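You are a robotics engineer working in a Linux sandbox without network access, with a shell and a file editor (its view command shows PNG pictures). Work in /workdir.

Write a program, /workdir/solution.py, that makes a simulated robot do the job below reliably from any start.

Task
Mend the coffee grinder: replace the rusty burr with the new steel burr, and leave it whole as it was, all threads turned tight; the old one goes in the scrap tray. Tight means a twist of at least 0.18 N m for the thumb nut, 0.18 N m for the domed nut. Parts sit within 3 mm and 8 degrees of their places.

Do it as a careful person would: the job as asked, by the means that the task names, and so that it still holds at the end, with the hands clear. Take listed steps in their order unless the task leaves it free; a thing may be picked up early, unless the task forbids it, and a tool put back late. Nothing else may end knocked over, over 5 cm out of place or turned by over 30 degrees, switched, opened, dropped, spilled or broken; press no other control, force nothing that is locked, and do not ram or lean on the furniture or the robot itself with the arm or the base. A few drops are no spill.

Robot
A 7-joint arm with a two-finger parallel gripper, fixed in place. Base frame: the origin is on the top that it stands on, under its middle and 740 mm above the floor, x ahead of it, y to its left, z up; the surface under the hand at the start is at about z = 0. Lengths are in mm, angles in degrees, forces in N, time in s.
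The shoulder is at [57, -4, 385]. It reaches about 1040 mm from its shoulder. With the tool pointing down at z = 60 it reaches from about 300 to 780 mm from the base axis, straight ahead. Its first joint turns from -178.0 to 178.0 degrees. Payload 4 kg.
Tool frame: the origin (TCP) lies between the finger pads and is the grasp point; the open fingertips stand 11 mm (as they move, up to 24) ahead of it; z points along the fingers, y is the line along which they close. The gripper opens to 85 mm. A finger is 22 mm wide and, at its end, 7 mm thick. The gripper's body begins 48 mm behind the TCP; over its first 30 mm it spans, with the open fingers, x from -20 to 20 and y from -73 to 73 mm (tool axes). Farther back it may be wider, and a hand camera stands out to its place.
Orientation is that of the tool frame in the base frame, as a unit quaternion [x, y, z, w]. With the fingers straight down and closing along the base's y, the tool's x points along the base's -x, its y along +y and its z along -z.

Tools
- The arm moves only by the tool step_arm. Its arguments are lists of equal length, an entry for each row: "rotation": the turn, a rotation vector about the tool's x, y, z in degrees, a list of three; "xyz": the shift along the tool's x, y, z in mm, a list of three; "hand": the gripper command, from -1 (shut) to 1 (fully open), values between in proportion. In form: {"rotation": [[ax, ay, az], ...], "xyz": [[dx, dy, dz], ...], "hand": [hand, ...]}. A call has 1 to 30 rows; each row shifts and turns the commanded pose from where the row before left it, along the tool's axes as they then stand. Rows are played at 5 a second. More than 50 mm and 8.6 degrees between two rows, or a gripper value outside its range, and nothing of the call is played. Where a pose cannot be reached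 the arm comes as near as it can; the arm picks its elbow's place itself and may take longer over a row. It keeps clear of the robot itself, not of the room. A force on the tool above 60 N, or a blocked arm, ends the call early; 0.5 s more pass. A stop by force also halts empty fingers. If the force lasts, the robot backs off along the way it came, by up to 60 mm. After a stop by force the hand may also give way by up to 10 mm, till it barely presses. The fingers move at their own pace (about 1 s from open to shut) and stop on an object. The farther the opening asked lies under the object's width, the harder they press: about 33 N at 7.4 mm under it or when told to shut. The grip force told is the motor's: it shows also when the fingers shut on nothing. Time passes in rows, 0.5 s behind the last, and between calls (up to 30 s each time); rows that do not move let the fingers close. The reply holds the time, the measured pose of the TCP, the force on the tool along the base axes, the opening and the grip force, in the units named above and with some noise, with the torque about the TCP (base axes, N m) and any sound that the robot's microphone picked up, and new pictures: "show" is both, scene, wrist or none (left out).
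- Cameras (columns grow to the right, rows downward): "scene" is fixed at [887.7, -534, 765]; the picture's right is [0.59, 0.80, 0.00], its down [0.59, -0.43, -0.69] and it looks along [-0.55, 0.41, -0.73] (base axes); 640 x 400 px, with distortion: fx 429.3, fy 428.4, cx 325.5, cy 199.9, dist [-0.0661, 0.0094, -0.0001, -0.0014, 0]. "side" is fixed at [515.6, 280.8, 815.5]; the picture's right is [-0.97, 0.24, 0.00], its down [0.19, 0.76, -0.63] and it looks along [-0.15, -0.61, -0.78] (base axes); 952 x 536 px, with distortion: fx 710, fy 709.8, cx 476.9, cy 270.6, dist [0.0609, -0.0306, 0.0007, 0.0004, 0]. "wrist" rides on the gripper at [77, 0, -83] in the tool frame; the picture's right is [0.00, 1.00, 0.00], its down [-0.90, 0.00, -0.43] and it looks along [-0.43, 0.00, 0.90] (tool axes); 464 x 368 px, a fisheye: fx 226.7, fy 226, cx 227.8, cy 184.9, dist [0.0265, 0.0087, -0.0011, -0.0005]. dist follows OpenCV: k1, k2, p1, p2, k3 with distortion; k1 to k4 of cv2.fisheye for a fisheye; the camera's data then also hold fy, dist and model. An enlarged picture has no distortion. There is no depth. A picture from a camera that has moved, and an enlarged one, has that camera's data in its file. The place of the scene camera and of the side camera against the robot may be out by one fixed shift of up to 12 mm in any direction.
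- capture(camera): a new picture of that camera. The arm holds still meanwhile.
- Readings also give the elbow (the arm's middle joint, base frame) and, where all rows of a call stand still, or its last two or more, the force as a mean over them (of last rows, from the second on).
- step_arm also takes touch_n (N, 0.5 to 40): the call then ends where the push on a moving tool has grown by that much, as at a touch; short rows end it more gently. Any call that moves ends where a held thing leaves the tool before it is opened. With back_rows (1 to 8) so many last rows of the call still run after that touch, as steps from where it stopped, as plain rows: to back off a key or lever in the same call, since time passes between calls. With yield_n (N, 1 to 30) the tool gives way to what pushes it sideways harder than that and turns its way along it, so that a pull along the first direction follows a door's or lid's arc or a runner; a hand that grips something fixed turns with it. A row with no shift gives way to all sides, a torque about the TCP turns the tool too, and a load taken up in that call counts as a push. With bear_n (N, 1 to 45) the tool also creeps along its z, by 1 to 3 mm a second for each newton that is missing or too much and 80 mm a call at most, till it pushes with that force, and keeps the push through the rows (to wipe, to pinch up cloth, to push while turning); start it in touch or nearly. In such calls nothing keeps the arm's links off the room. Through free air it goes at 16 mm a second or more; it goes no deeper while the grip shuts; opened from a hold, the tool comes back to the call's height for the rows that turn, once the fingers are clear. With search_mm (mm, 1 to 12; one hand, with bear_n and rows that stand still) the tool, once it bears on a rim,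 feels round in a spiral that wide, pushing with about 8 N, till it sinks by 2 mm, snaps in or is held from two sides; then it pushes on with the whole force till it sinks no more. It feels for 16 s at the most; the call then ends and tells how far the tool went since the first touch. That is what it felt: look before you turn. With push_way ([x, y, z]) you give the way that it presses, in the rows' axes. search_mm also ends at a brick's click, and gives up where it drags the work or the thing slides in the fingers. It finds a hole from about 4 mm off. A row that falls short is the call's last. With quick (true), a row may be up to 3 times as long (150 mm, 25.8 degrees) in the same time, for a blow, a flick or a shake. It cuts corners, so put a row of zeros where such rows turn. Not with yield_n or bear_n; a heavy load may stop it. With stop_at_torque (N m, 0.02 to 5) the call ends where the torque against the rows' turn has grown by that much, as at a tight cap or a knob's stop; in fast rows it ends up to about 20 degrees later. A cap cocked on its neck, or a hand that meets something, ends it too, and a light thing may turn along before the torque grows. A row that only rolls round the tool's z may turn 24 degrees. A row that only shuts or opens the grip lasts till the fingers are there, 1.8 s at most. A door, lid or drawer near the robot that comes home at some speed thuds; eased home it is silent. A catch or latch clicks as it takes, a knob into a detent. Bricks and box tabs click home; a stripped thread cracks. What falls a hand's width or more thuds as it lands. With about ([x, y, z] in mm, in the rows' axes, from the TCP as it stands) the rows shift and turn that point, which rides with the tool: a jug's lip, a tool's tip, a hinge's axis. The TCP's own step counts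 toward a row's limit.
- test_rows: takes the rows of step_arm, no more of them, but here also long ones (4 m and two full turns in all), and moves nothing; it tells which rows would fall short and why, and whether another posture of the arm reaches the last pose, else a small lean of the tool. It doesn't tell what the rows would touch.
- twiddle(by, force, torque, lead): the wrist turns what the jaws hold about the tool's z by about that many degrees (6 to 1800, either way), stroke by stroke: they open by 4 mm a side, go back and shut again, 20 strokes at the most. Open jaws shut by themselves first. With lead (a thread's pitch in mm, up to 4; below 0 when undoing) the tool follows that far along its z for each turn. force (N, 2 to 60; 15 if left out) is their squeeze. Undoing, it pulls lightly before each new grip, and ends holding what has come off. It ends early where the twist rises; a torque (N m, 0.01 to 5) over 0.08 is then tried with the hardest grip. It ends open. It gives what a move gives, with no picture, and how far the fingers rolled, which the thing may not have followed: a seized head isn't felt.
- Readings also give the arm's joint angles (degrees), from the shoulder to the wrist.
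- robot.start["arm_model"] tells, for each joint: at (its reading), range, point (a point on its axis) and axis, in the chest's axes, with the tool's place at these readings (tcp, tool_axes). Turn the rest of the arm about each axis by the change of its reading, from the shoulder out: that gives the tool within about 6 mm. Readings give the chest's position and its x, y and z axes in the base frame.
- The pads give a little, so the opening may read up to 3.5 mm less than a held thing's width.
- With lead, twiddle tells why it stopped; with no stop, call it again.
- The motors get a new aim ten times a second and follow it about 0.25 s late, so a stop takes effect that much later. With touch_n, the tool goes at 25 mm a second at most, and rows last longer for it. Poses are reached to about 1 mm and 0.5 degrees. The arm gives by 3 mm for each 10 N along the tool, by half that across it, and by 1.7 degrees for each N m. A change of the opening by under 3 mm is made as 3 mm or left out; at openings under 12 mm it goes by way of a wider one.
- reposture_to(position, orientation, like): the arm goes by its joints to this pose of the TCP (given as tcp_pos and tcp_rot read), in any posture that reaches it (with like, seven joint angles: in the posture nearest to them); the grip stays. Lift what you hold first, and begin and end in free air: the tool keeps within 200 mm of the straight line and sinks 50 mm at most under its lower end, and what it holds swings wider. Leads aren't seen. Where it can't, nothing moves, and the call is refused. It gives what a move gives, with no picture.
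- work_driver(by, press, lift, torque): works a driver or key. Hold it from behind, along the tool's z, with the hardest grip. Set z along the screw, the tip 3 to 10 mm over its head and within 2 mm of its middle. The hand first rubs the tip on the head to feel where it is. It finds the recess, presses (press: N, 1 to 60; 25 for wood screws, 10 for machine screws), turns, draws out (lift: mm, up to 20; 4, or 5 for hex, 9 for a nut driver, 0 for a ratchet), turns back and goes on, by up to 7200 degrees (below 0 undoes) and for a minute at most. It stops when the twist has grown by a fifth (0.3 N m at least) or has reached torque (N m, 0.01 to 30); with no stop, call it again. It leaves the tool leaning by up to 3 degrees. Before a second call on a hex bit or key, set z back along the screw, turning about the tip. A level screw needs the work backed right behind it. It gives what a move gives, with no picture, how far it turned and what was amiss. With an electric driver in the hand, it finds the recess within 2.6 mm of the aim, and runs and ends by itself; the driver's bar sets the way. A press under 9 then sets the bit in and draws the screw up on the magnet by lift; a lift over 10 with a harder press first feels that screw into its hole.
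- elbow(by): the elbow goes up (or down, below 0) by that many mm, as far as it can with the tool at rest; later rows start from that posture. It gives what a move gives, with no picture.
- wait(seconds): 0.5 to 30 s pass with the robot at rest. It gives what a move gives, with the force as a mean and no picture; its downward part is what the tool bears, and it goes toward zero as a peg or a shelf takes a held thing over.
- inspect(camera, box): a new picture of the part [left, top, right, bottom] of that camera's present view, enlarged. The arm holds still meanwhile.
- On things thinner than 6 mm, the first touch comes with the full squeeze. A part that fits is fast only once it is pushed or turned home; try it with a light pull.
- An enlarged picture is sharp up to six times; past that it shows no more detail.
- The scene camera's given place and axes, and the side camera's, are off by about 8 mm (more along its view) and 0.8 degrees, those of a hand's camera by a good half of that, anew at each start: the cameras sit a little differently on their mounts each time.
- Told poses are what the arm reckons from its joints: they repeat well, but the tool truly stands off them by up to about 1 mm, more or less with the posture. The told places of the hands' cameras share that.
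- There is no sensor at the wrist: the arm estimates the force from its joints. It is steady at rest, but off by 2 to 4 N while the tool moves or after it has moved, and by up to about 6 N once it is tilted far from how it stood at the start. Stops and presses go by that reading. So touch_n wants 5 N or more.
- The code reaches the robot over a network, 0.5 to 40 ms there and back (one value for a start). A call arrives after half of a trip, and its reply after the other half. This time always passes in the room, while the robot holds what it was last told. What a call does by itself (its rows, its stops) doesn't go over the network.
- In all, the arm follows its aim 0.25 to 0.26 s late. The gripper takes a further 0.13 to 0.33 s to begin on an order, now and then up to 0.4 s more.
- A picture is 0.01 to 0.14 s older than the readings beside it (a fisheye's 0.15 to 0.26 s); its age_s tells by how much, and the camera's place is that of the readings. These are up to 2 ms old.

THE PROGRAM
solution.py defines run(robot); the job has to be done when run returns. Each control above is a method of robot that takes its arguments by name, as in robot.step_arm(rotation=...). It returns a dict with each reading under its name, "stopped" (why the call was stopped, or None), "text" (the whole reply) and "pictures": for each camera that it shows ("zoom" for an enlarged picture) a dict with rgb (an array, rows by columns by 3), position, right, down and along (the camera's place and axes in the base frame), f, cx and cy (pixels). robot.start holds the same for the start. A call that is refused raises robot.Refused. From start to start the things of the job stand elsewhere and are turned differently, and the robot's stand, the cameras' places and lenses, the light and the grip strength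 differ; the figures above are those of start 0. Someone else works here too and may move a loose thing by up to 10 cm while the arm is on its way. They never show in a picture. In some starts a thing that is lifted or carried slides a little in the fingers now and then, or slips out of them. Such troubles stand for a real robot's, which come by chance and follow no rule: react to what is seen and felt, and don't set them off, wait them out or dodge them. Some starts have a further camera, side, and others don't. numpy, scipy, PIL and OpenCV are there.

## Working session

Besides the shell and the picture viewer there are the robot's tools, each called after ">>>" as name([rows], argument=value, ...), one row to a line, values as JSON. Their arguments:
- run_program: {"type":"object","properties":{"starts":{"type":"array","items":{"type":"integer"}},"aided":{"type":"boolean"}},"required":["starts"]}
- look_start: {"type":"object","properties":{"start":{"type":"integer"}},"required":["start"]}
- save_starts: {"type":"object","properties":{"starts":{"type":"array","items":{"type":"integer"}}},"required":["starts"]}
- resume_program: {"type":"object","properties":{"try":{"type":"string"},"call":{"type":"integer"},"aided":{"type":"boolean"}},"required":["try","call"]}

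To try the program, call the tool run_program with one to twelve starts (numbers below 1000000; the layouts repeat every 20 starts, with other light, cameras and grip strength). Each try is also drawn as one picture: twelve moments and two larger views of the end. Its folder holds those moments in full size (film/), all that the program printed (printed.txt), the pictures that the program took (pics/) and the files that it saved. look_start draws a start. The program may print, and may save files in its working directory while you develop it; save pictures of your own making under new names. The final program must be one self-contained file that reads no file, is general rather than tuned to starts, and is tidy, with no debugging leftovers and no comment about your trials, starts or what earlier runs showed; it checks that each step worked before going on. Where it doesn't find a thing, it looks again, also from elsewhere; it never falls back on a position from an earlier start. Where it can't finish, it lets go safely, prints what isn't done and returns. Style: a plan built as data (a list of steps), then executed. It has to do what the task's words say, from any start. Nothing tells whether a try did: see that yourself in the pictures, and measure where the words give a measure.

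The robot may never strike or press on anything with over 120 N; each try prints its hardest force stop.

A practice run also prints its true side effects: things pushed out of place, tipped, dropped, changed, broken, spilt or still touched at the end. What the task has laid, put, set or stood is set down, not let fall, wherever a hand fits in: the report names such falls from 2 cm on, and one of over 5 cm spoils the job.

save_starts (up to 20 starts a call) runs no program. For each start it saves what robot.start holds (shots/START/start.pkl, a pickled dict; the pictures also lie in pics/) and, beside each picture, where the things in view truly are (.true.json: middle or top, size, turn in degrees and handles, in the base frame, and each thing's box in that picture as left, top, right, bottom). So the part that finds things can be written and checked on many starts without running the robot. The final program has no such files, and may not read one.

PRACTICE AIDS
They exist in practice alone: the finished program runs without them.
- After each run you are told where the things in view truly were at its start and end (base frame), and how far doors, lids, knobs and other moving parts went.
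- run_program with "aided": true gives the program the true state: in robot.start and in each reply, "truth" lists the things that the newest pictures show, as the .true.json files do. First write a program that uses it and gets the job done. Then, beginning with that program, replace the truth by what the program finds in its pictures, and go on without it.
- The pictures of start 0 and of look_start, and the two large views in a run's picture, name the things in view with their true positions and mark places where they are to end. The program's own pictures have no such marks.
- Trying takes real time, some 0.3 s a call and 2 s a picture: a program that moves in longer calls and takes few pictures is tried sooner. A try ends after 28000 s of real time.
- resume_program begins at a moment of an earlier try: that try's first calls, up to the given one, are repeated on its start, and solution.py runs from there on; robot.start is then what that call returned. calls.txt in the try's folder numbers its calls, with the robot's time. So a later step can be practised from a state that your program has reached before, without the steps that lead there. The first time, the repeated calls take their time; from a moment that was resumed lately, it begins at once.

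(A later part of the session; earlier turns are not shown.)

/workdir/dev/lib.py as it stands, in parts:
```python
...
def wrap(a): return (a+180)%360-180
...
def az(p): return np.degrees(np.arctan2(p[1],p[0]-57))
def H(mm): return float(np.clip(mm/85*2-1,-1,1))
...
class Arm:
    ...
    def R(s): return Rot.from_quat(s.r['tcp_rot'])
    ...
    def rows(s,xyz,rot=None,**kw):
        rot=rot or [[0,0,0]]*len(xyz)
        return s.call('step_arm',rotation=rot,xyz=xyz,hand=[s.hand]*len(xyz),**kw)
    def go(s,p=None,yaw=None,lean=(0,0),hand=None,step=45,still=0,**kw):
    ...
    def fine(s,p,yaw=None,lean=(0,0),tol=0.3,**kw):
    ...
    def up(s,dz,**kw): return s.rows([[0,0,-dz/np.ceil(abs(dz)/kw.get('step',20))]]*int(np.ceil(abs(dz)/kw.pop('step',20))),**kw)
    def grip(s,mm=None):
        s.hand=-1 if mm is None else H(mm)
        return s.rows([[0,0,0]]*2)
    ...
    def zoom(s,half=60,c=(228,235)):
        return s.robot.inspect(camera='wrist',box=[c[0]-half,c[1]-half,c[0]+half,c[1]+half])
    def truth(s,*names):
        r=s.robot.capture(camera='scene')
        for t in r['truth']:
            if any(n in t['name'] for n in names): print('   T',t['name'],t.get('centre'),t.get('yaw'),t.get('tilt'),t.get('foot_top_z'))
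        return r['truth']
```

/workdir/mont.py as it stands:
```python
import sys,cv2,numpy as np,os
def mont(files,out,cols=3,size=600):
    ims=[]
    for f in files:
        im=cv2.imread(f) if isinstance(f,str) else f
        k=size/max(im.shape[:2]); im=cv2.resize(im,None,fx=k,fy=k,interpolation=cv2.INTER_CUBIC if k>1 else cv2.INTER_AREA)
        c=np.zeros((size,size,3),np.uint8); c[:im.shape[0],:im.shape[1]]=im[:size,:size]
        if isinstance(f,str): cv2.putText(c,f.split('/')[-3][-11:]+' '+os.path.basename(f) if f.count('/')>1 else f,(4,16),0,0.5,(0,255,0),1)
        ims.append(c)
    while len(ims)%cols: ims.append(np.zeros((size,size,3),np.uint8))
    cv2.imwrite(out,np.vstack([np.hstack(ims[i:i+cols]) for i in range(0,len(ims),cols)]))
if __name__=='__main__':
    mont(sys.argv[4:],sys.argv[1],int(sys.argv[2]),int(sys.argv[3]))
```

View /workdir/v/a.png

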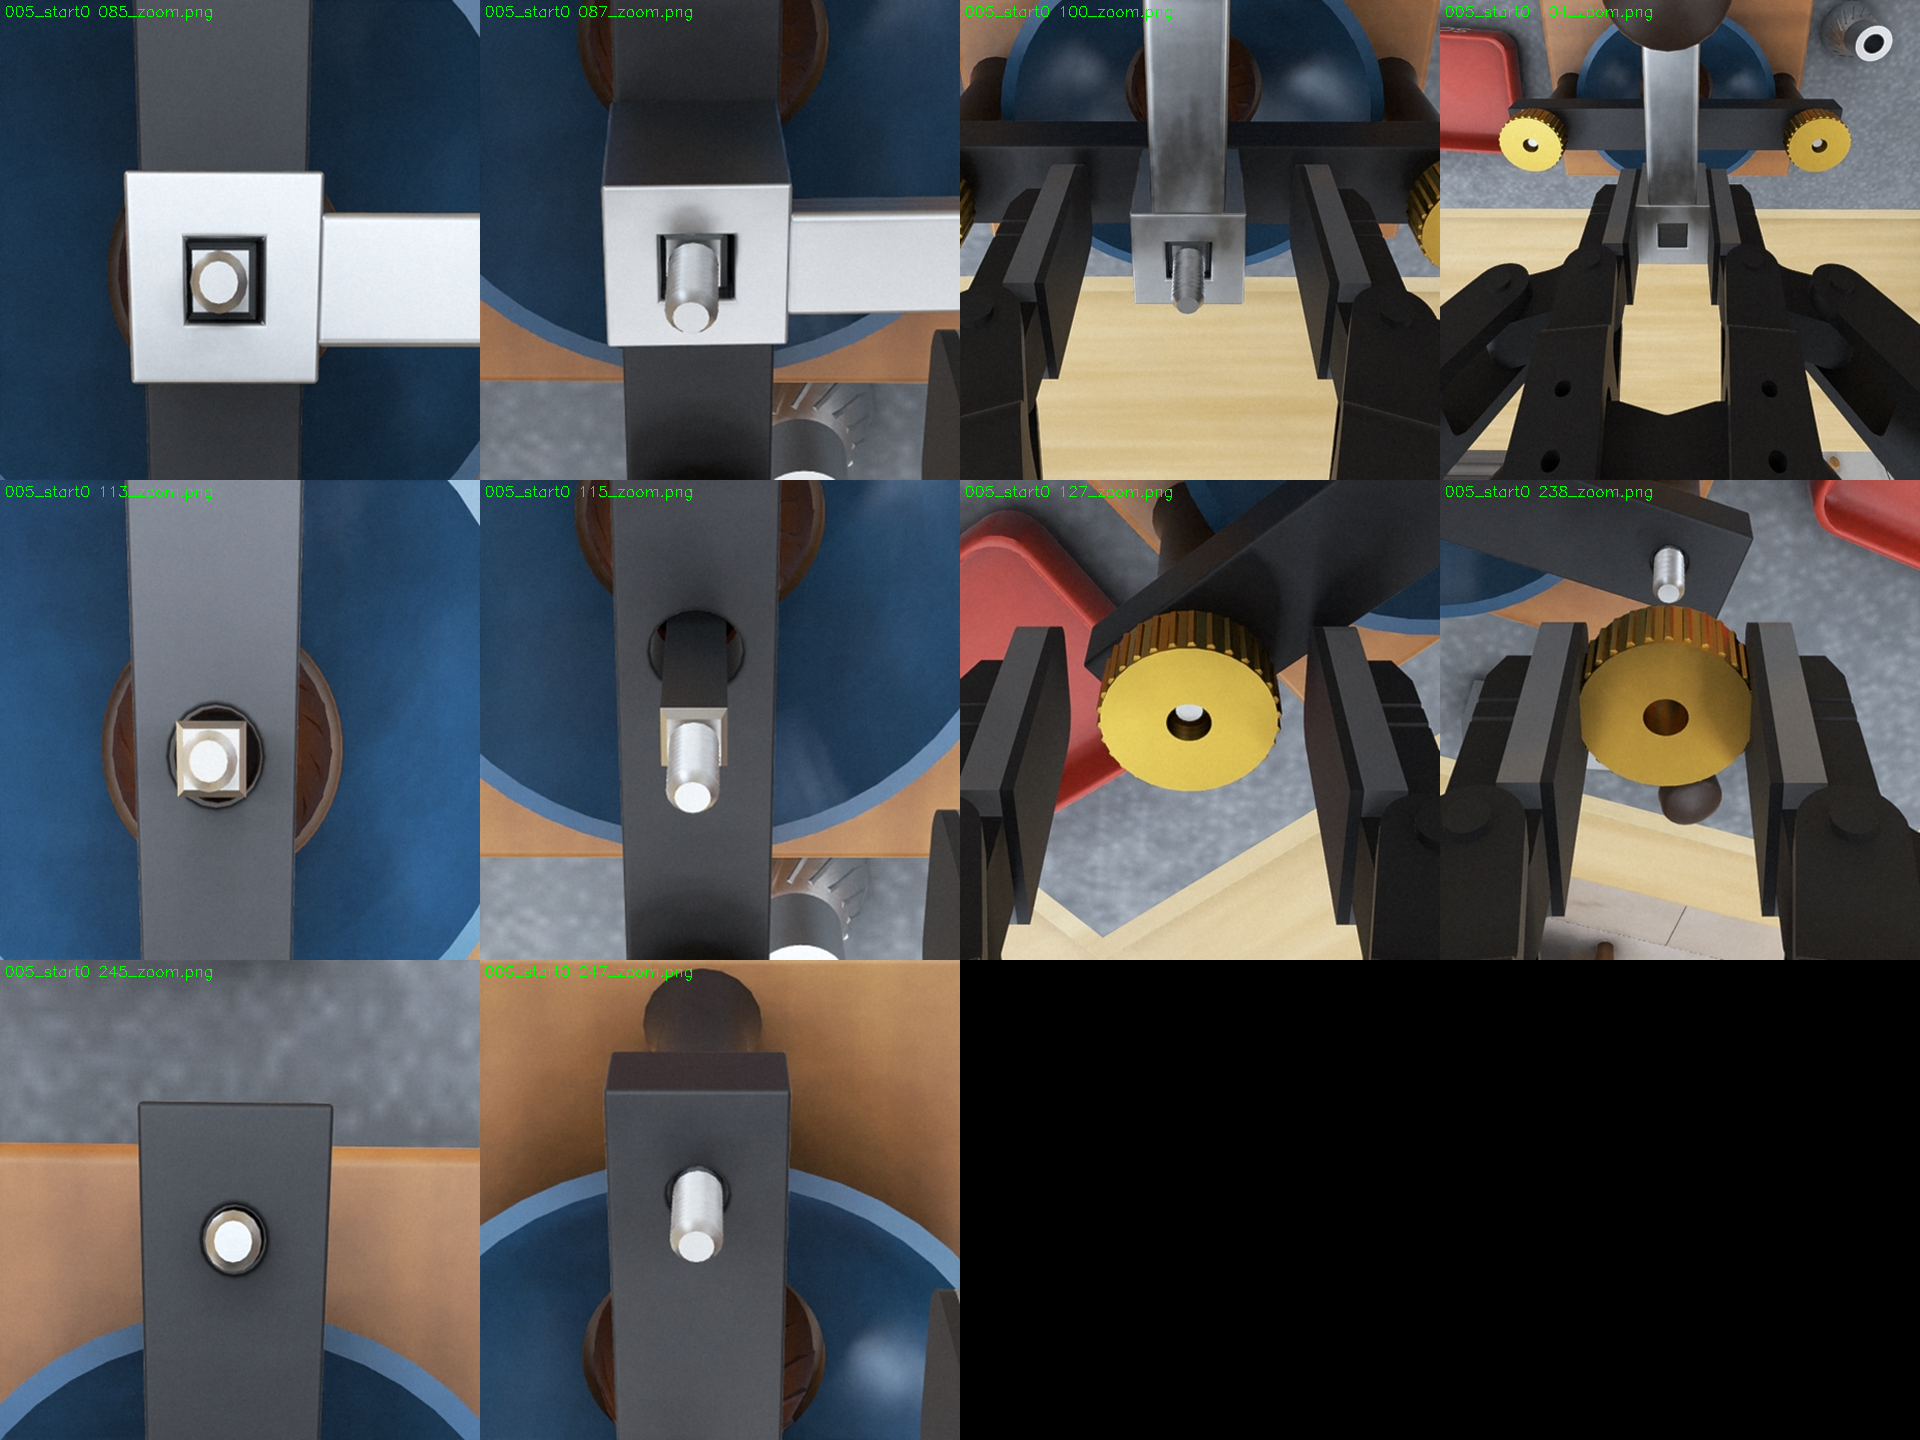

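```bash
cd /workdir; tail -1 runs/005_start0/calls.txt; cat > dev/e3.py <<'E'
def run(robot):
    a=Arm(robot)
    G=np.array([480.7,-195.5,0.]); ang=np.radians(-0.6)
    def W(x,y,z): return G+[x*np.cos(ang)-y*np.sin(ang),x*np.sin(ang)+y*np.cos(ang),z]
    def park(x,y,z,yaw=None,o=45,top=200):
        a.quiet=True
        a.go(W(x,y,a.p[2]),yaw)
        a.go(W(x,y,z+8))
        a.quiet=False
        a.go(W(x,y,z-10),step=2,touch_n=6)
        p=a.p
        a.quiet=True
        a.grip(o)
        a.zoom(70)
        a.go(W(x,y,top))
        a.quiet=False
        return p
    def look(x,y,z,yaw=180,half=40):
        a.quiet=True
        a.go(W(x-77,y,z+40),yaw,still=2); a.zoom(half,(228,84))
        a.go(W(x,y,z+40),yaw,still=2); a.zoom(half,(228,200))
        a.quiet=False
    def stroke(deg,dz,**kw):
        n=int(np.ceil(abs(deg)/24))
        a.hand=-1
        return a.rows([[0,0,0]]+[[0,0,-dz/n]]*n,[[0,0,0]]+[[0,0,-deg/n]]*n,**kw)
    def back(deg,p):
        n=int(np.ceil(abs(deg)/24))
        a.hand=H(36)
        d=a.R.inv().apply(p-a.p)
        return a.rows([[0,0,0],d.tolist()]+[[0,0,0]]*n,[[0,0,0]]*2+[[0,0,deg/n]]*n)
    a.grip(36)
    a.go(W(-62,0,200),180)
    y0=az(W(-62,0,0))+180-150
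    a.go(W(-62,0,190),y0)
    a.go(W(-62,0,150.5),y0,still=1)
    for k in range(12):
        stroke(300,0.83)
        if k>=6:
            z=a.p[2]
            a.rows([[0,0,-2]]*2+[[0,0,0]]*2)
            if a.p[2]-z>2.6: break
            a.rows([[0,0,4]])
        back(300,W(-62,0,150.5+0.83*(k+1)))
    a.up(30)
    a.zoom()
    pn=park(-150,-90,34,180)
    a.truth('thumb','blue')
    look(-62,0,137)
    a.go(W(0,0,200),180); a.grip(45)
    a.go(W(0,0,138),180+np.degrees(ang),still=1)
    a.zoom(130,(228,190))
    a.grip()
    a.up(16,step=4); a.up(44,step=8)
    a.zoom(130,(228,190))
    a.truth('bridge','blue')
    pb=park(0,110,34,180)
    look(0,0,161,half=70)
    a.grip(36)
    a.go(W(0,0,122),180,still=1)
    a.zoom()
    a.grip()
    a.up(40,step=8); a.up(70,step=12)
    a.zoom(80)
    a.truth('rusty','blue')
    park(172,20,66,180,o=36,top=230)
    look(0,0,161,half=90)
    a.truth('rusty','blue','bridge','steel')
    a.go([359,-217,200],90); a.grip(40)
    a.go([359,-217,100],90,still=1)
    a.zoom()
    a.go([359,-217,62],90,still=1)
    a.zoom()
    a.grip()
    a.zoom()
    a.go([359,-217,232],90)
    a.zoom()
    a.fine(W(0,0,222),180)
    a.zoom()
    a.go(W(0,0,110),step=4,touch_n=8)
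    a.truth('steel','blue')
E
cat dev/lib.py dev/e3.py > solution.py
```

```text
220 538.6 s inspect
```

>>> resume_program(try="runs/005_start0", call=220, aided=true)

```text
start 0: the program crashed; ended at 678 s after 70 calls; force stops 0; side effects: none; picture: runs/006_start0/film.png
truly, at the start (base frame, mm): new steel burr middle [359.0, -217.0, 30.0], turned 147.0 degrees; bridge bar middle [480.0, -195.0, 119.0], turned 0.0 degrees; grinder crank middle [480.0, -232.0, 150.0], turned 0.0 degrees; thumb nut middle [418.0, -195.0, 132.0], turned 0.0 degrees; thumb nut middle [542.0, -195.0, 132.0], turned 0.0 degrees; domed nut middle [480.0, -195.0, 160.0], turned 0.0 degrees; rusty burr middle [480.0, -195.0, 90.0], turned 0.0 degrees; mend scrap top [652.0, -175.0, 13.0], turned -4.0 degrees; blue coffee grinder middle [480.0, -195.0, 85.0], turned 0.0 degrees; grey project board middle [480.0, -215.0, 5.0], turned 0.0 degrees
truly, at the end (base frame, mm): new steel burr middle [359.0, -217.0, 30.0], turned 147.0 degrees; bridge bar middle [483.0, -84.0, 15.0], turned 0.0 degrees; grinder crank middle [562.0, -338.0, 26.0], turned 90.0 degrees; thumb nut middle [334.0, -285.0, 17.0], turned 97.0 degrees; thumb nut middle [371.0, -327.0, 17.0], turned 130.0 degrees; domed nut middle [420.0, -326.0, 19.0], turned 0.0 degrees; rusty burr middle [654.0, -179.0, 34.0], turned 0.0 degrees; mend scrap top [652.0, -175.0, 13.0], turned -4.0 degrees; blue coffee grinder middle [481.0, -200.0, 85.0], turned 0.0 degrees; grey project board middle [480.0, -215.0, 5.0], turned 0.0 degrees; scrap tray middle [652.0, -175.0, 21.0], turned -4.0 degrees
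1 g=32.8 q3,7=-27.9,-0.5 
step  t=651.9 p=[480.6,-195.9,197.5] y=179.5 l=[0.0,0.1] F=[2.0,1.5,-1.6] T=[-0.2,0.25,0.06] o=22.1 g=32.8 q3,7=-31.6,1.5 
   T bridge bar [481.0, -197.0, 179.0] -1.0 0 [173.0, 185.0]
   T blue coffee grinder [481.0, -195.0, 85.0] -1.0 0 [9.0, 161.0]
step {'touch_n': 6} t=655.4 p=[481.9,-83.3,41.1] y=179.8 l=[-0.6,-0.3] F=[0.2,3.3,-1.2] T=[-0.26,-0.03,0.06] o=22.1 g=32.6 q3,7=-15.5,-22.5 ['stopped in row 3: the force on the tool changed by as much as was asked; the commanded pose now lies on the ro']
step  t=662.5 p=[480.5,-194.7,201.2] y=-179.7 l=[-0.2,-0.0] F=[-1.7,0.3,2.0] T=[-0.04,-0.32,0.06] o=35.5 g=0.0 q3,7=-31.1,2.7 
step  t=663.6 p=[480.7,-195.6,121.6] y=179.8 l=[0.0,0.2] F=[-1.1,1.8,1.0] T=[-0.35,-0.27,-0.01] o=35.5 g=0.1 q3,7=-25.3,-1.3 
step  t=664.9 p=[480.7,-199.6,122.1] y=179.7 l=[-0.3,0.1] F=[0.4,-5.3,0.7] T=[-0.19,-0.04,0.01] o=20.8 g=33.1 q3,7=-25.1,-1.3 
step  t=666.4 p=[480.4,-198.3,160.3] y=179.7 l=[-0.3,0.1] F=[0.4,-5.0,-1.7] T=[-0.04,-0.1,-0.06] o=20.8 g=32.5 q3,7=-27.4,0.9 
step  t=668.1 p=[480.3,-195.3,232.6] y=179.8 l=[0.2,-0.1] F=[0.8,-0.1,-1.0] T=[0.02,0.07,0.08] o=20.8 g=33.2 q3,7=-32.8,4.4 
   T rusty burr [481.0, -196.0, 200.0] 0.0 0 [179.0, 222.0]
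   T blue coffee grinder [481.0, -200.0, 85.0] 0.0 0 [9.0, 161.0]
step {'touch_n': 6} t=673.0 p=[653.2,-177.3,65.8] y=-179.7 l=[-0.1,-0.1] F=[-0.4,2.7,0.1] T=[-0.35,-0.14,0.03] o=20.8 g=32.9 q3,7=-26.4,-1.1 ['stopped in row 8: the force on the tool changed by as much as was asked; the commanded pose now lies on the ro']
Traceback (most recent call last):
  File "solution.py", line 145, in run
    look(0,0,161,half=90)
    ~~~~^^^^^^^^^^^^^^^^^
  File "solution.py", line 98, in look
    a.go(W(x-77,y,z+40),yaw,still=2); a.zoom(half,(228,84))
                                      ~~~~~~^^^^^^^^^^^^^^^
  File "solution.py", line 73, in zoom
    return s.robot.inspect(camera='wrist',box=[c[0]-half,c[1]-half,c[0]+half,c[1]+half])
           ~~~~~~~~~~~~~~~^^^^^^^^^^^^^^^^^^^^^^^^^^^^^^^^^^^^^^^^^^^^^^^^^^^^^^^^^^^^^^
Refused: -6 is not a number from 0 to 368
```

```bash
cd /workdir; cut -c1-170 runs/006_start0/printed.txt | head -75
```

```text
step  t=539.7 p=[541.6,-195.7,180.0] y=179.7 l=[-0.1,0.0] F=[0.2,1.8,2.1] T=[-0.29,0.0,-0.01] o=35.5 g=0.0 q3,7=-36.6,-4.2 
step  t=541.0 p=[418.9,-194.6,200.3] y=180.0 l=[-0.2,-0.0] F=[0.6,-0.2,1.0] T=[0.07,-0.08,-0.06] o=35.5 g=0.1 q3,7=-39.9,-2.0 
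step  t=546.1 p=[419.1,-195.1,191.3] y=1.7 l=[0.3,-0.2] F=[1.0,1.0,-0.8] T=[-0.15,0.04,0.0] o=35.5 g=0.0 q3,7=9.7,-141.3 
step  t=547.0 p=[418.5,-195.1,150.3] y=1.8 l=[-0.1,0.1] F=[0.8,-0.6,-0.8] T=[0.2,0.05,0.09] o=35.5 g=0.2 q3,7=9.2,-140.2 
step  t=552.5 p=[418.0,-195.5,151.5] y=-58.2 l=[-0.1,0.1] F=[1.6,1.5,-3.9] T=[-0.14,0.14,0.08] o=24.8 g=32.6 q3,7=-72.9,89.5 
step  t=557.6 p=[419.5,-194.9,151.9] y=1.5 l=[-0.3,0.2] F=[0.4,0.5,0.3] T=[-0.05,0.05,0.12] o=36.0 g=0.1 q3,7=60.2,-98.2 
step  t=562.7 p=[418.2,-194.4,152.1] y=-57.9 l=[-0.2,0.4] F=[-1.4,1.4,-3.7] T=[-0.45,0.02,-0.01] o=24.8 g=32.7 q3,7=-58.2,98.0 
step  t=568.2 p=[419.7,-193.9,152.5] y=1.4 l=[-0.1,0.1] F=[-0.1,0.5,-0.8] T=[-0.07,-0.15,0.01] o=36.0 g=0.1 q3,7=61.7,-97.2 
step  t=573.8 p=[418.4,-194.9,152.7] y=-58.0 l=[0.1,0.4] F=[-5.1,-0.9,-0.5] T=[0.11,-0.18,0.06] o=25.6 g=32.7 q3,7=-56.6,99.5 
step  t=579.5 p=[419.9,-194.8,154.1] y=1.5 l=[-0.3,0.1] F=[1.9,1.0,-1.2] T=[-0.13,0.2,-0.09] o=35.5 g=0.1 q3,7=65.1,-95.4 
step  t=584.6 p=[419.0,-195.6,156.1] y=-57.9 l=[-0.3,0.3] F=[-2.1,-0.2,-0.6] T=[-0.25,0.07,0.02] o=25.6 g=32.6 q3,7=-58.2,98.7 
step  t=589.9 p=[420.1,-193.8,154.4] y=1.3 l=[-0.2,0.2] F=[0.0,2.0,-0.2] T=[-0.19,-0.11,-0.02] o=36.4 g=0.2 q3,7=59.4,-99.4 
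step  t=595.2 p=[418.8,-194.1,154.7] y=-57.7 l=[-0.1,0.2] F=[-4.1,0.3,-1.6] T=[-0.05,0.28,0.0] o=24.8 g=33.0 q3,7=-62.0,96.1 
step  t=601.1 p=[419.9,-194.7,155.6] y=1.8 l=[-0.2,0.1] F=[-1.5,1.7,0.7] T=[-0.22,-0.3,0.16] o=36.0 g=0.0 q3,7=62.8,-96.6 
step  t=606.0 p=[417.8,-194.0,155.2] y=-58.0 l=[-0.0,0.4] F=[-3.2,1.4,-3.3] T=[-0.03,-0.1,-0.03] o=25.6 g=33.4 q3,7=-63.2,95.5 
step  t=611.5 p=[420.1,-195.5,156.0] y=1.7 l=[-0.2,0.2] F=[0.1,0.2,0.1] T=[0.02,-0.1,0.05] o=35.5 g=0.1 q3,7=59.8,-98.8 
step  t=616.3 p=[418.5,-195.6,157.6] y=-58.2 l=[-0.3,0.6] F=[-3.0,0.8,1.3] T=[-0.13,-0.01,0.02] o=25.9 g=32.5 q3,7=-64.8,94.5 
step  t=617.6 p=[420.0,-195.7,159.3] y=-58.2 l=[-0.2,0.5] F=[-1.5,2.0,-6.3] T=[-0.13,0.1,0.09] o=25.9 g=33.1 q3,7=-65.0,95.0 
step  t=618.4 p=[418.5,-195.6,158.0] y=-58.2 l=[-0.2,0.3] F=[-5.9,1.8,0.3] T=[-0.04,-0.15,0.17] o=25.9 g=32.8 q3,7=-64.9,94.6 
step  t=624.4 p=[421.1,-194.6,156.4] y=1.9 l=[-0.1,0.2] F=[1.8,2.4,0.6] T=[-0.36,0.16,0.05] o=35.5 g=0.2 q3,7=61.4,-97.9 
step  t=629.5 p=[421.4,-195.6,157.2] y=-58.4 l=[-0.4,-0.0] F=[2.7,-2.2,0.6] T=[-0.02,-0.01,0.05] o=25.6 g=32.8 q3,7=-59.1,97.5 
step  t=630.8 p=[420.7,-195.5,160.6] y=-58.4 l=[-0.4,0.1] F=[4.0,-1.6,-0.1] T=[-0.15,0.14,0.03] o=25.6 g=32.9 q3,7=-59.5,97.9 
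step  t=631.8 p=[420.7,-194.5,191.5] y=-58.3 l=[-0.0,0.4] F=[1.1,0.5,-0.8] T=[-0.1,0.09,0.0] o=25.6 g=33.0 q3,7=-62.7,101.4 
step {'touch_n': 6} t=638.6 p=[329.0,-283.4,34.2] y=-179.9 l=[-0.3,0.1] F=[0.3,-0.4,1.3] T=[0.15,0.06,0.12] o=25.6 g=32.8 q3,7=-13.2,6.1 ['stopped in row 7: the force on 
   T thumb nut [333.0, -285.0, 17.0] 97.0 0 [9.0, 24.0]
   T thumb nut [371.0, -327.0, 17.0] 130.0 0 [9.0, 24.0]
   T blue coffee grinder [481.0, -194.0, 85.0] -1.0 0 [9.0, 161.0]
step  t=645.1 p=[480.1,-195.3,199.5] y=180.0 l=[0.0,0.3] F=[0.1,1.9,-0.8] T=[-0.29,-0.06,0.06] o=44.9 g=0.1 q3,7=-31.6,2.2 
step  t=646.0 p=[480.3,-195.4,200.0] y=180.0 l=[0.0,0.1] F=[0.1,1.4,-1.1] T=[-0.15,-0.06,0.03] o=44.9 g=0.1 q3,7=-31.6,2.2 
step  t=647.1 p=[481.1,-195.6,137.8] y=179.5 l=[0.0,0.1] F=[0.1,1.0,1.1] T=[-0.1,-0.14,0.02] o=44.9 g=0.1 q3,7=-27.0,-1.2 
step  t=648.8 p=[481.0,-194.4,137.8] y=179.3 l=[0.1,0.1] F=[1.1,3.0,2.1] T=[0.05,0.17,-0.15] o=22.1 g=33.1 q3,7=-27.0,-1.3 
step  t=650.1 p=[480.7,-194.5,152.4] y=179.3 l=[0.1,0.1] F=[1.5,5.5,-2.8] T=[-0.36,0.04,-0.18] o=22.1 g=32.8 q3,7=-27.9,-0.5 
step  t=651.9 p=[480.6,-195.9,197.5] y=179.5 l=[0.0,0.1] F=[2.0,1.5,-1.6] T=[-0.2,0.25,0.06] o=22.1 g=32.8 q3,7=-31.6,1.5 
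   T bridge bar [481.0, -197.0, 179.0] -1.0 0 [173.0, 185.0]
   T blue coffee grinder [481.0, -195.0, 85.0] -1.0 0 [9.0, 161.0]
step {'touch_n': 6} t=655.4 p=[481.9,-83.3,41.1] y=179.8 l=[-0.6,-0.3] F=[0.2,3.3,-1.2] T=[-0.26,-0.03,0.06] o=22.1 g=32.6 q3,7=-15.5,-22.5 ['stopped in row 3: the force 
step  t=662.5 p=[480.5,-194.7,201.2] y=-179.7 l=[-0.2,-0.0] F=[-1.7,0.3,2.0] T=[-0.04,-0.32,0.06] o=35.5 g=0.0 q3,7=-31.1,2.7 
step  t=663.6 p=[480.7,-195.6,121.6] y=179.8 l=[0.0,0.2] F=[-1.1,1.8,1.0] T=[-0.35,-0.27,-0.01] o=35.5 g=0.1 q3,7=-25.3,-1.3 
step  t=664.9 p=[480.7,-199.6,122.1] y=179.7 l=[-0.3,0.1] F=[0.4,-5.3,0.7] T=[-0.19,-0.04,0.01] o=20.8 g=33.1 q3,7=-25.1,-1.3 
step  t=666.4 p=[480.4,-198.3,160.3] y=179.7 l=[-0.3,0.1] F=[0.4,-5.0,-1.7] T=[-0.04,-0.1,-0.06] o=20.8 g=32.5 q3,7=-27.4,0.9 
step  t=668.1 p=[480.3,-195.3,232.6] y=179.8 l=[0.2,-0.1] F=[0.8,-0.1,-1.0] T=[0.02,0.07,0.08] o=20.8 g=33.2 q3,7=-32.8,4.4 
   T rusty burr [481.0, -196.0, 200.0] 0.0 0 [179.0, 222.0]
   T blue coffee grinder [481.0, -200.0, 85.0] 0.0 0 [9.0, 161.0]
step {'touch_n': 6} t=673.0 p=[653.2,-177.3,65.8] y=-179.7 l=[-0.1,-0.1] F=[-0.4,2.7,0.1] T=[-0.35,-0.14,0.03] o=20.8 g=32.9 q3,7=-26.4,-1.1 ['stopped in row 8: the force
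Traceback (most recent call last):
  File "solution.py", line 145, in run
    look(0,0,161,half=90)
    ~~~~^^^^^^^^^^^^^^^^^
  File "solution.py", line 98, in look
    a.go(W(x-77,y,z+40),yaw,still=2); a.zoom(half,(228,84))
                                      ~~~~~~^^^^^^^^^^^^^^^
  File "solution.py", line 73, in zoom
    return s.robot.inspect(camera='wrist',box=[c[0]-half,c[1]-half,c[0]+half,c[1]+half])
           ~~~~~~~~~~~~~~~^^^^^^^^^^^^^^^^^^^^^^^^^^^^^^^^^^^^^^^^^^^^^^^^^^^^^^^^^^^^^^
Refused: -6 is not a number from 0 to 368
```

```bash
cd /workdir; python3 mont.py v/a.png 4 480 $(ls runs/006_start0/pics/*_zoom.png | tail -12); tail -3 runs/006_start0/calls.txt
```

```text
287 674.3 s inspect
288 675.6 s step_arm
289 677.7 s step_arm
```

View /workdir/v/a.png

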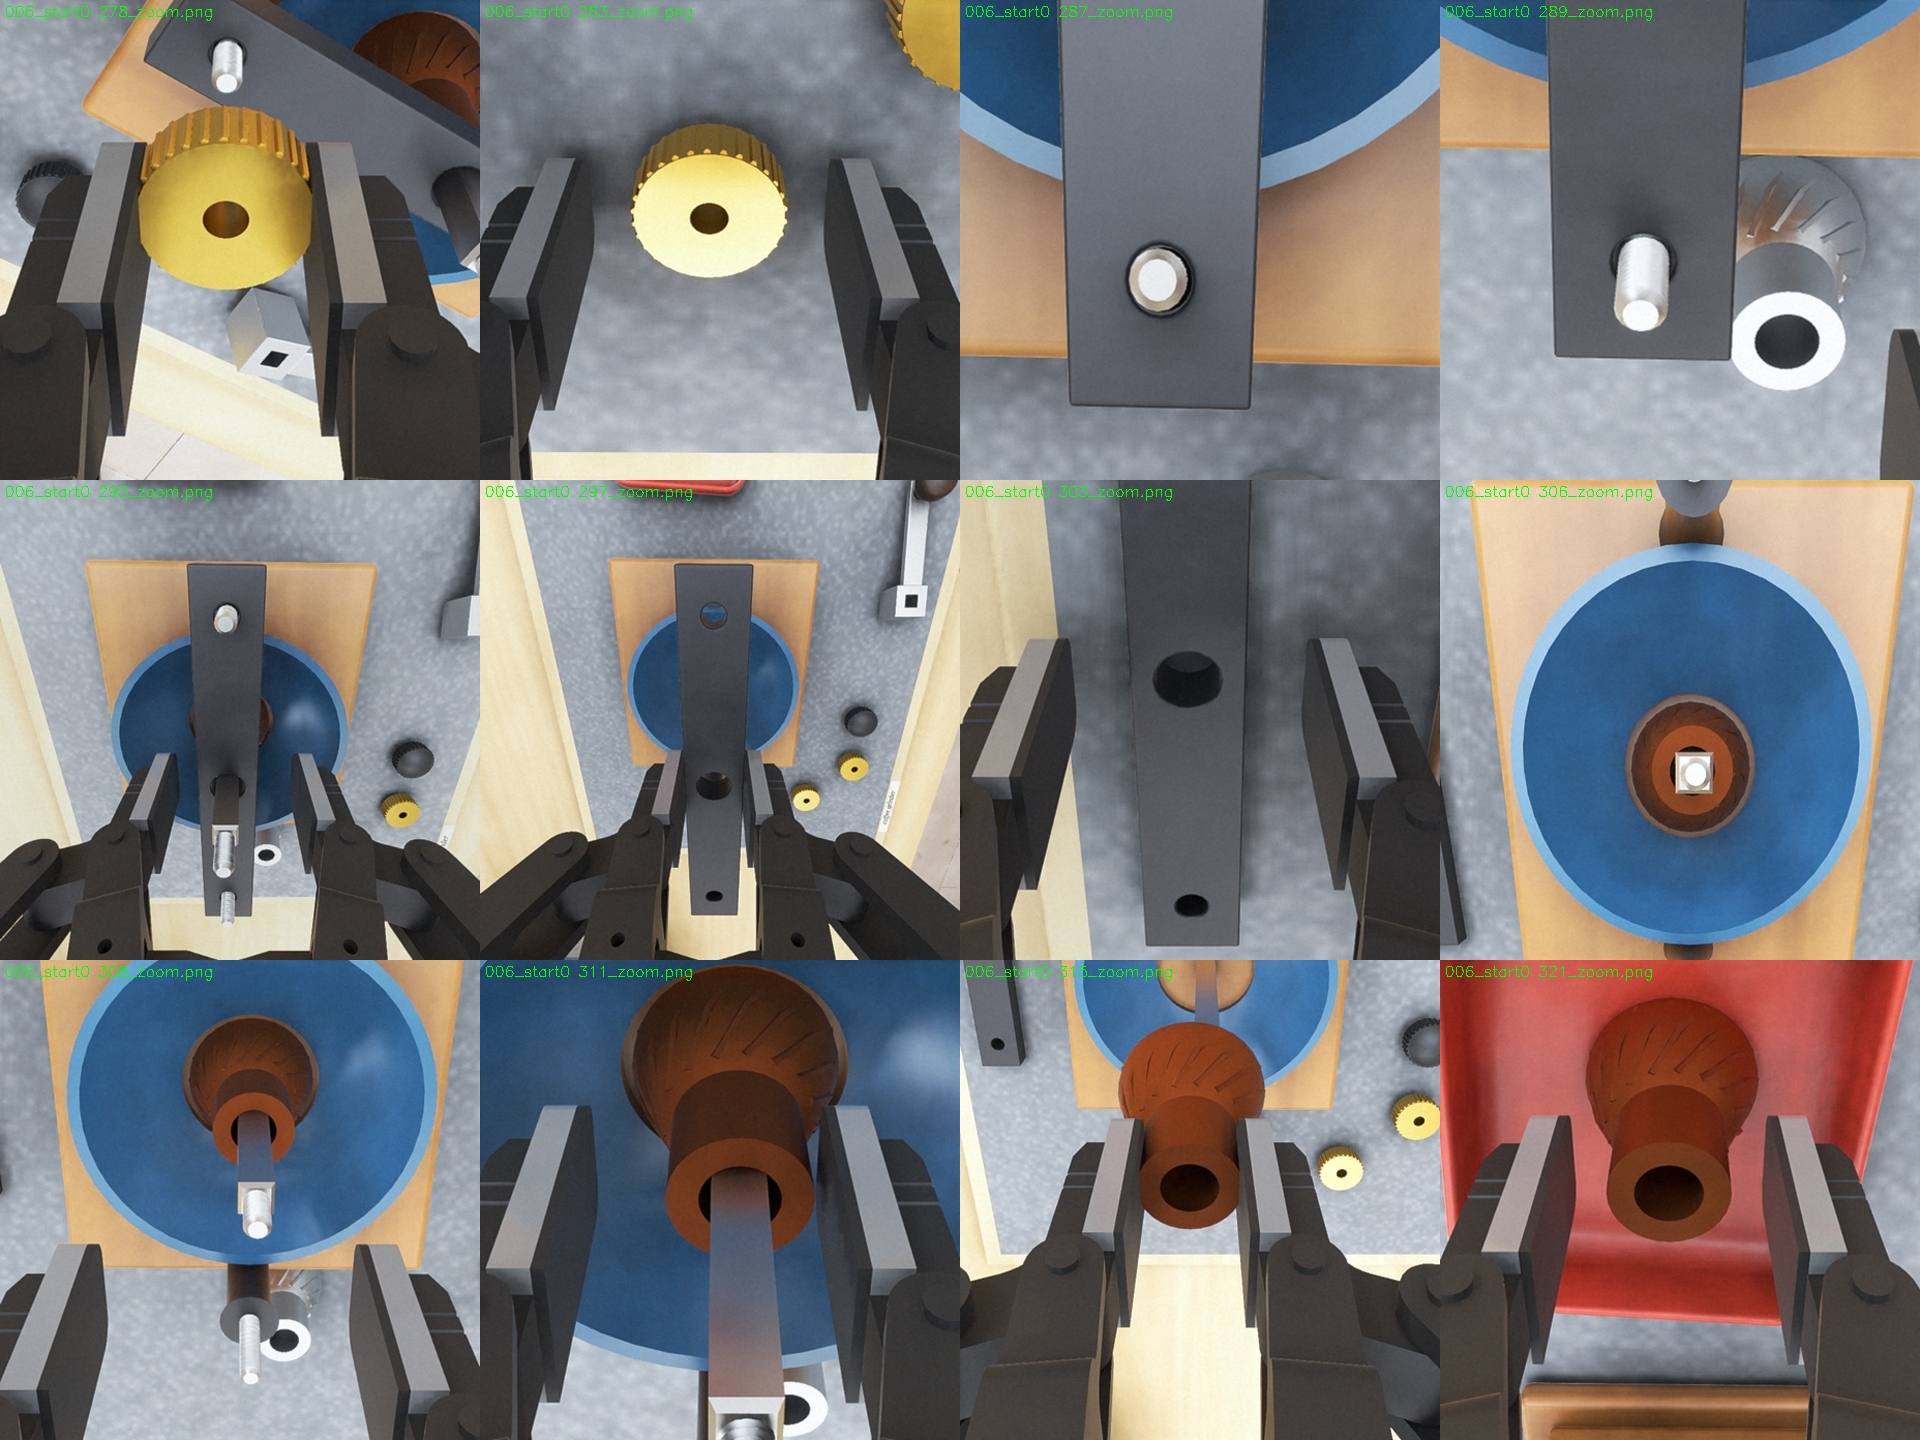

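```bash
cd /workdir; cat > dev/e4.py <<'E'
import pickle
def run(robot):
    a=Arm(robot); a.quiet=True
    log=[]
    def keep(tag,r):
        for c,p in r['pictures'].items():
            log.append(dict(tag=tag,cam=c,pic=p,r={k:v for k,v in a.r.items() if k not in('pictures',)},truth=r.get('truth')))
    T={t['name']:t for t in robot.start['truth']}
    G=np.array(T['bridge bar']['centre'])*[1,1,0]; psi=T['bridge bar']['yaw']
    def E(y): return np.array([np.cos(np.radians(y)),np.sin(np.radians(y)),0])
    def lean_for(p,yaw=None):
        u=E(az(p))
        for t in (0,4,8,12,16,-4,-8,-12):
            w=p+310*(np.array([0,0,1])*np.cos(np.radians(t))-u*np.sin(np.radians(t)))
            if 255<np.linalg.norm(w-[57,-4,385])<708: return np.cross(u,[0,0,1])[:2]*t
        return (0,0)
    mid=az(G)+180
    p=G+[0,0,290]
    a.go(p,mid,lean_for(p),still=1)
    keep('over',robot.capture(camera='wrist'))
    for d in (-135,-45,45,135):
        p=G+[0,0,215]+E(mid+d)*25
        a.go(p,mid+d,still=1)
        keep('cal',a.zoom(95,(228,135)))
    keep('fing',a.zoom(110,(228,255)))
    def burr():
        r=robot.capture(camera='wrist'); keep('full',r)
        b=[t for t in r['truth'] if 'steel' in t['name']]
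        if b:
            b=b[0]
            print('  burr',b['centre'],b['yaw'],b['tilt'],'in tool',a.R.inv().apply(np.array(b['centre'])-a.p).round(1),'o',a.r['opening'],a.r['stopped'],'t',a.r['time_s'])
            return b
    B=np.array(T['new steel burr']['centre'])
    for rep in range(3):
        yaw=az(B)+180
        p=B*[1,1,0]+[0,0,215]
        a.go(p,yaw,lean_for(p),hand=H(40))
        p=B*[1,1,0]+[0,0,150]
        a.go(p,yaw,lean_for(p),still=1)
        b=burr()
        if np.linalg.norm(B-b['centre'])>3:
            print('moved'); B=np.array(b['centre']); continue
        keep('burr',a.zoom(40,(228,170)))
        if b['tilt']>3 or np.hypot(B[0]-G[0],B[1]-G[1])<135: break
        yaw=np.degrees(np.arctan2(*(B-G)[1::-1]))+180
        if abs(wrap(yaw-az(B)-180))>120: yaw+=180
        p=B*[1,1,0]+[0,0,85]; a.go(p,yaw,lean_for(p),still=1)
        b=burr()
        if np.linalg.norm(B-b['centre'])>3:
            print('moved'); B=np.array(b['centre']); a.up(120); continue
        p=B*[1,1,0]+[0,0,61]; l=lean_for(p); a.go(p,yaw,l,still=1)
        a.grip(); burr()
        q=B*[1,1,0]+[0,0,245]
        a.go(q,yaw,lean_for(q)); burr()
        a.go(G+[0,0,245],mid); b=burr()
        keep('held',a.zoom(60))
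        if a.r['opening']<10: print('LOST',a.r['text']); keep('lost',robot.capture(camera='scene')); break
        a.go(q,yaw,lean_for(q)); b=burr()
        a.go(p+[0,0,15],yaw,l); b=burr()
        if a.r['opening']<10: print('LOST',a.r['text']); keep('lost',robot.capture(camera='scene')); break
        a.go(p-[0,0,5],yaw,l,step=3,touch_n=7)
        a.grip(40); a.up(40); b=burr(); B=np.array(b['centre'])
    pickle.dump(log,open('log.pkl','wb'))
E
cat dev/lib.py dev/e4.py > solution.py
```

```text
(no output)
```

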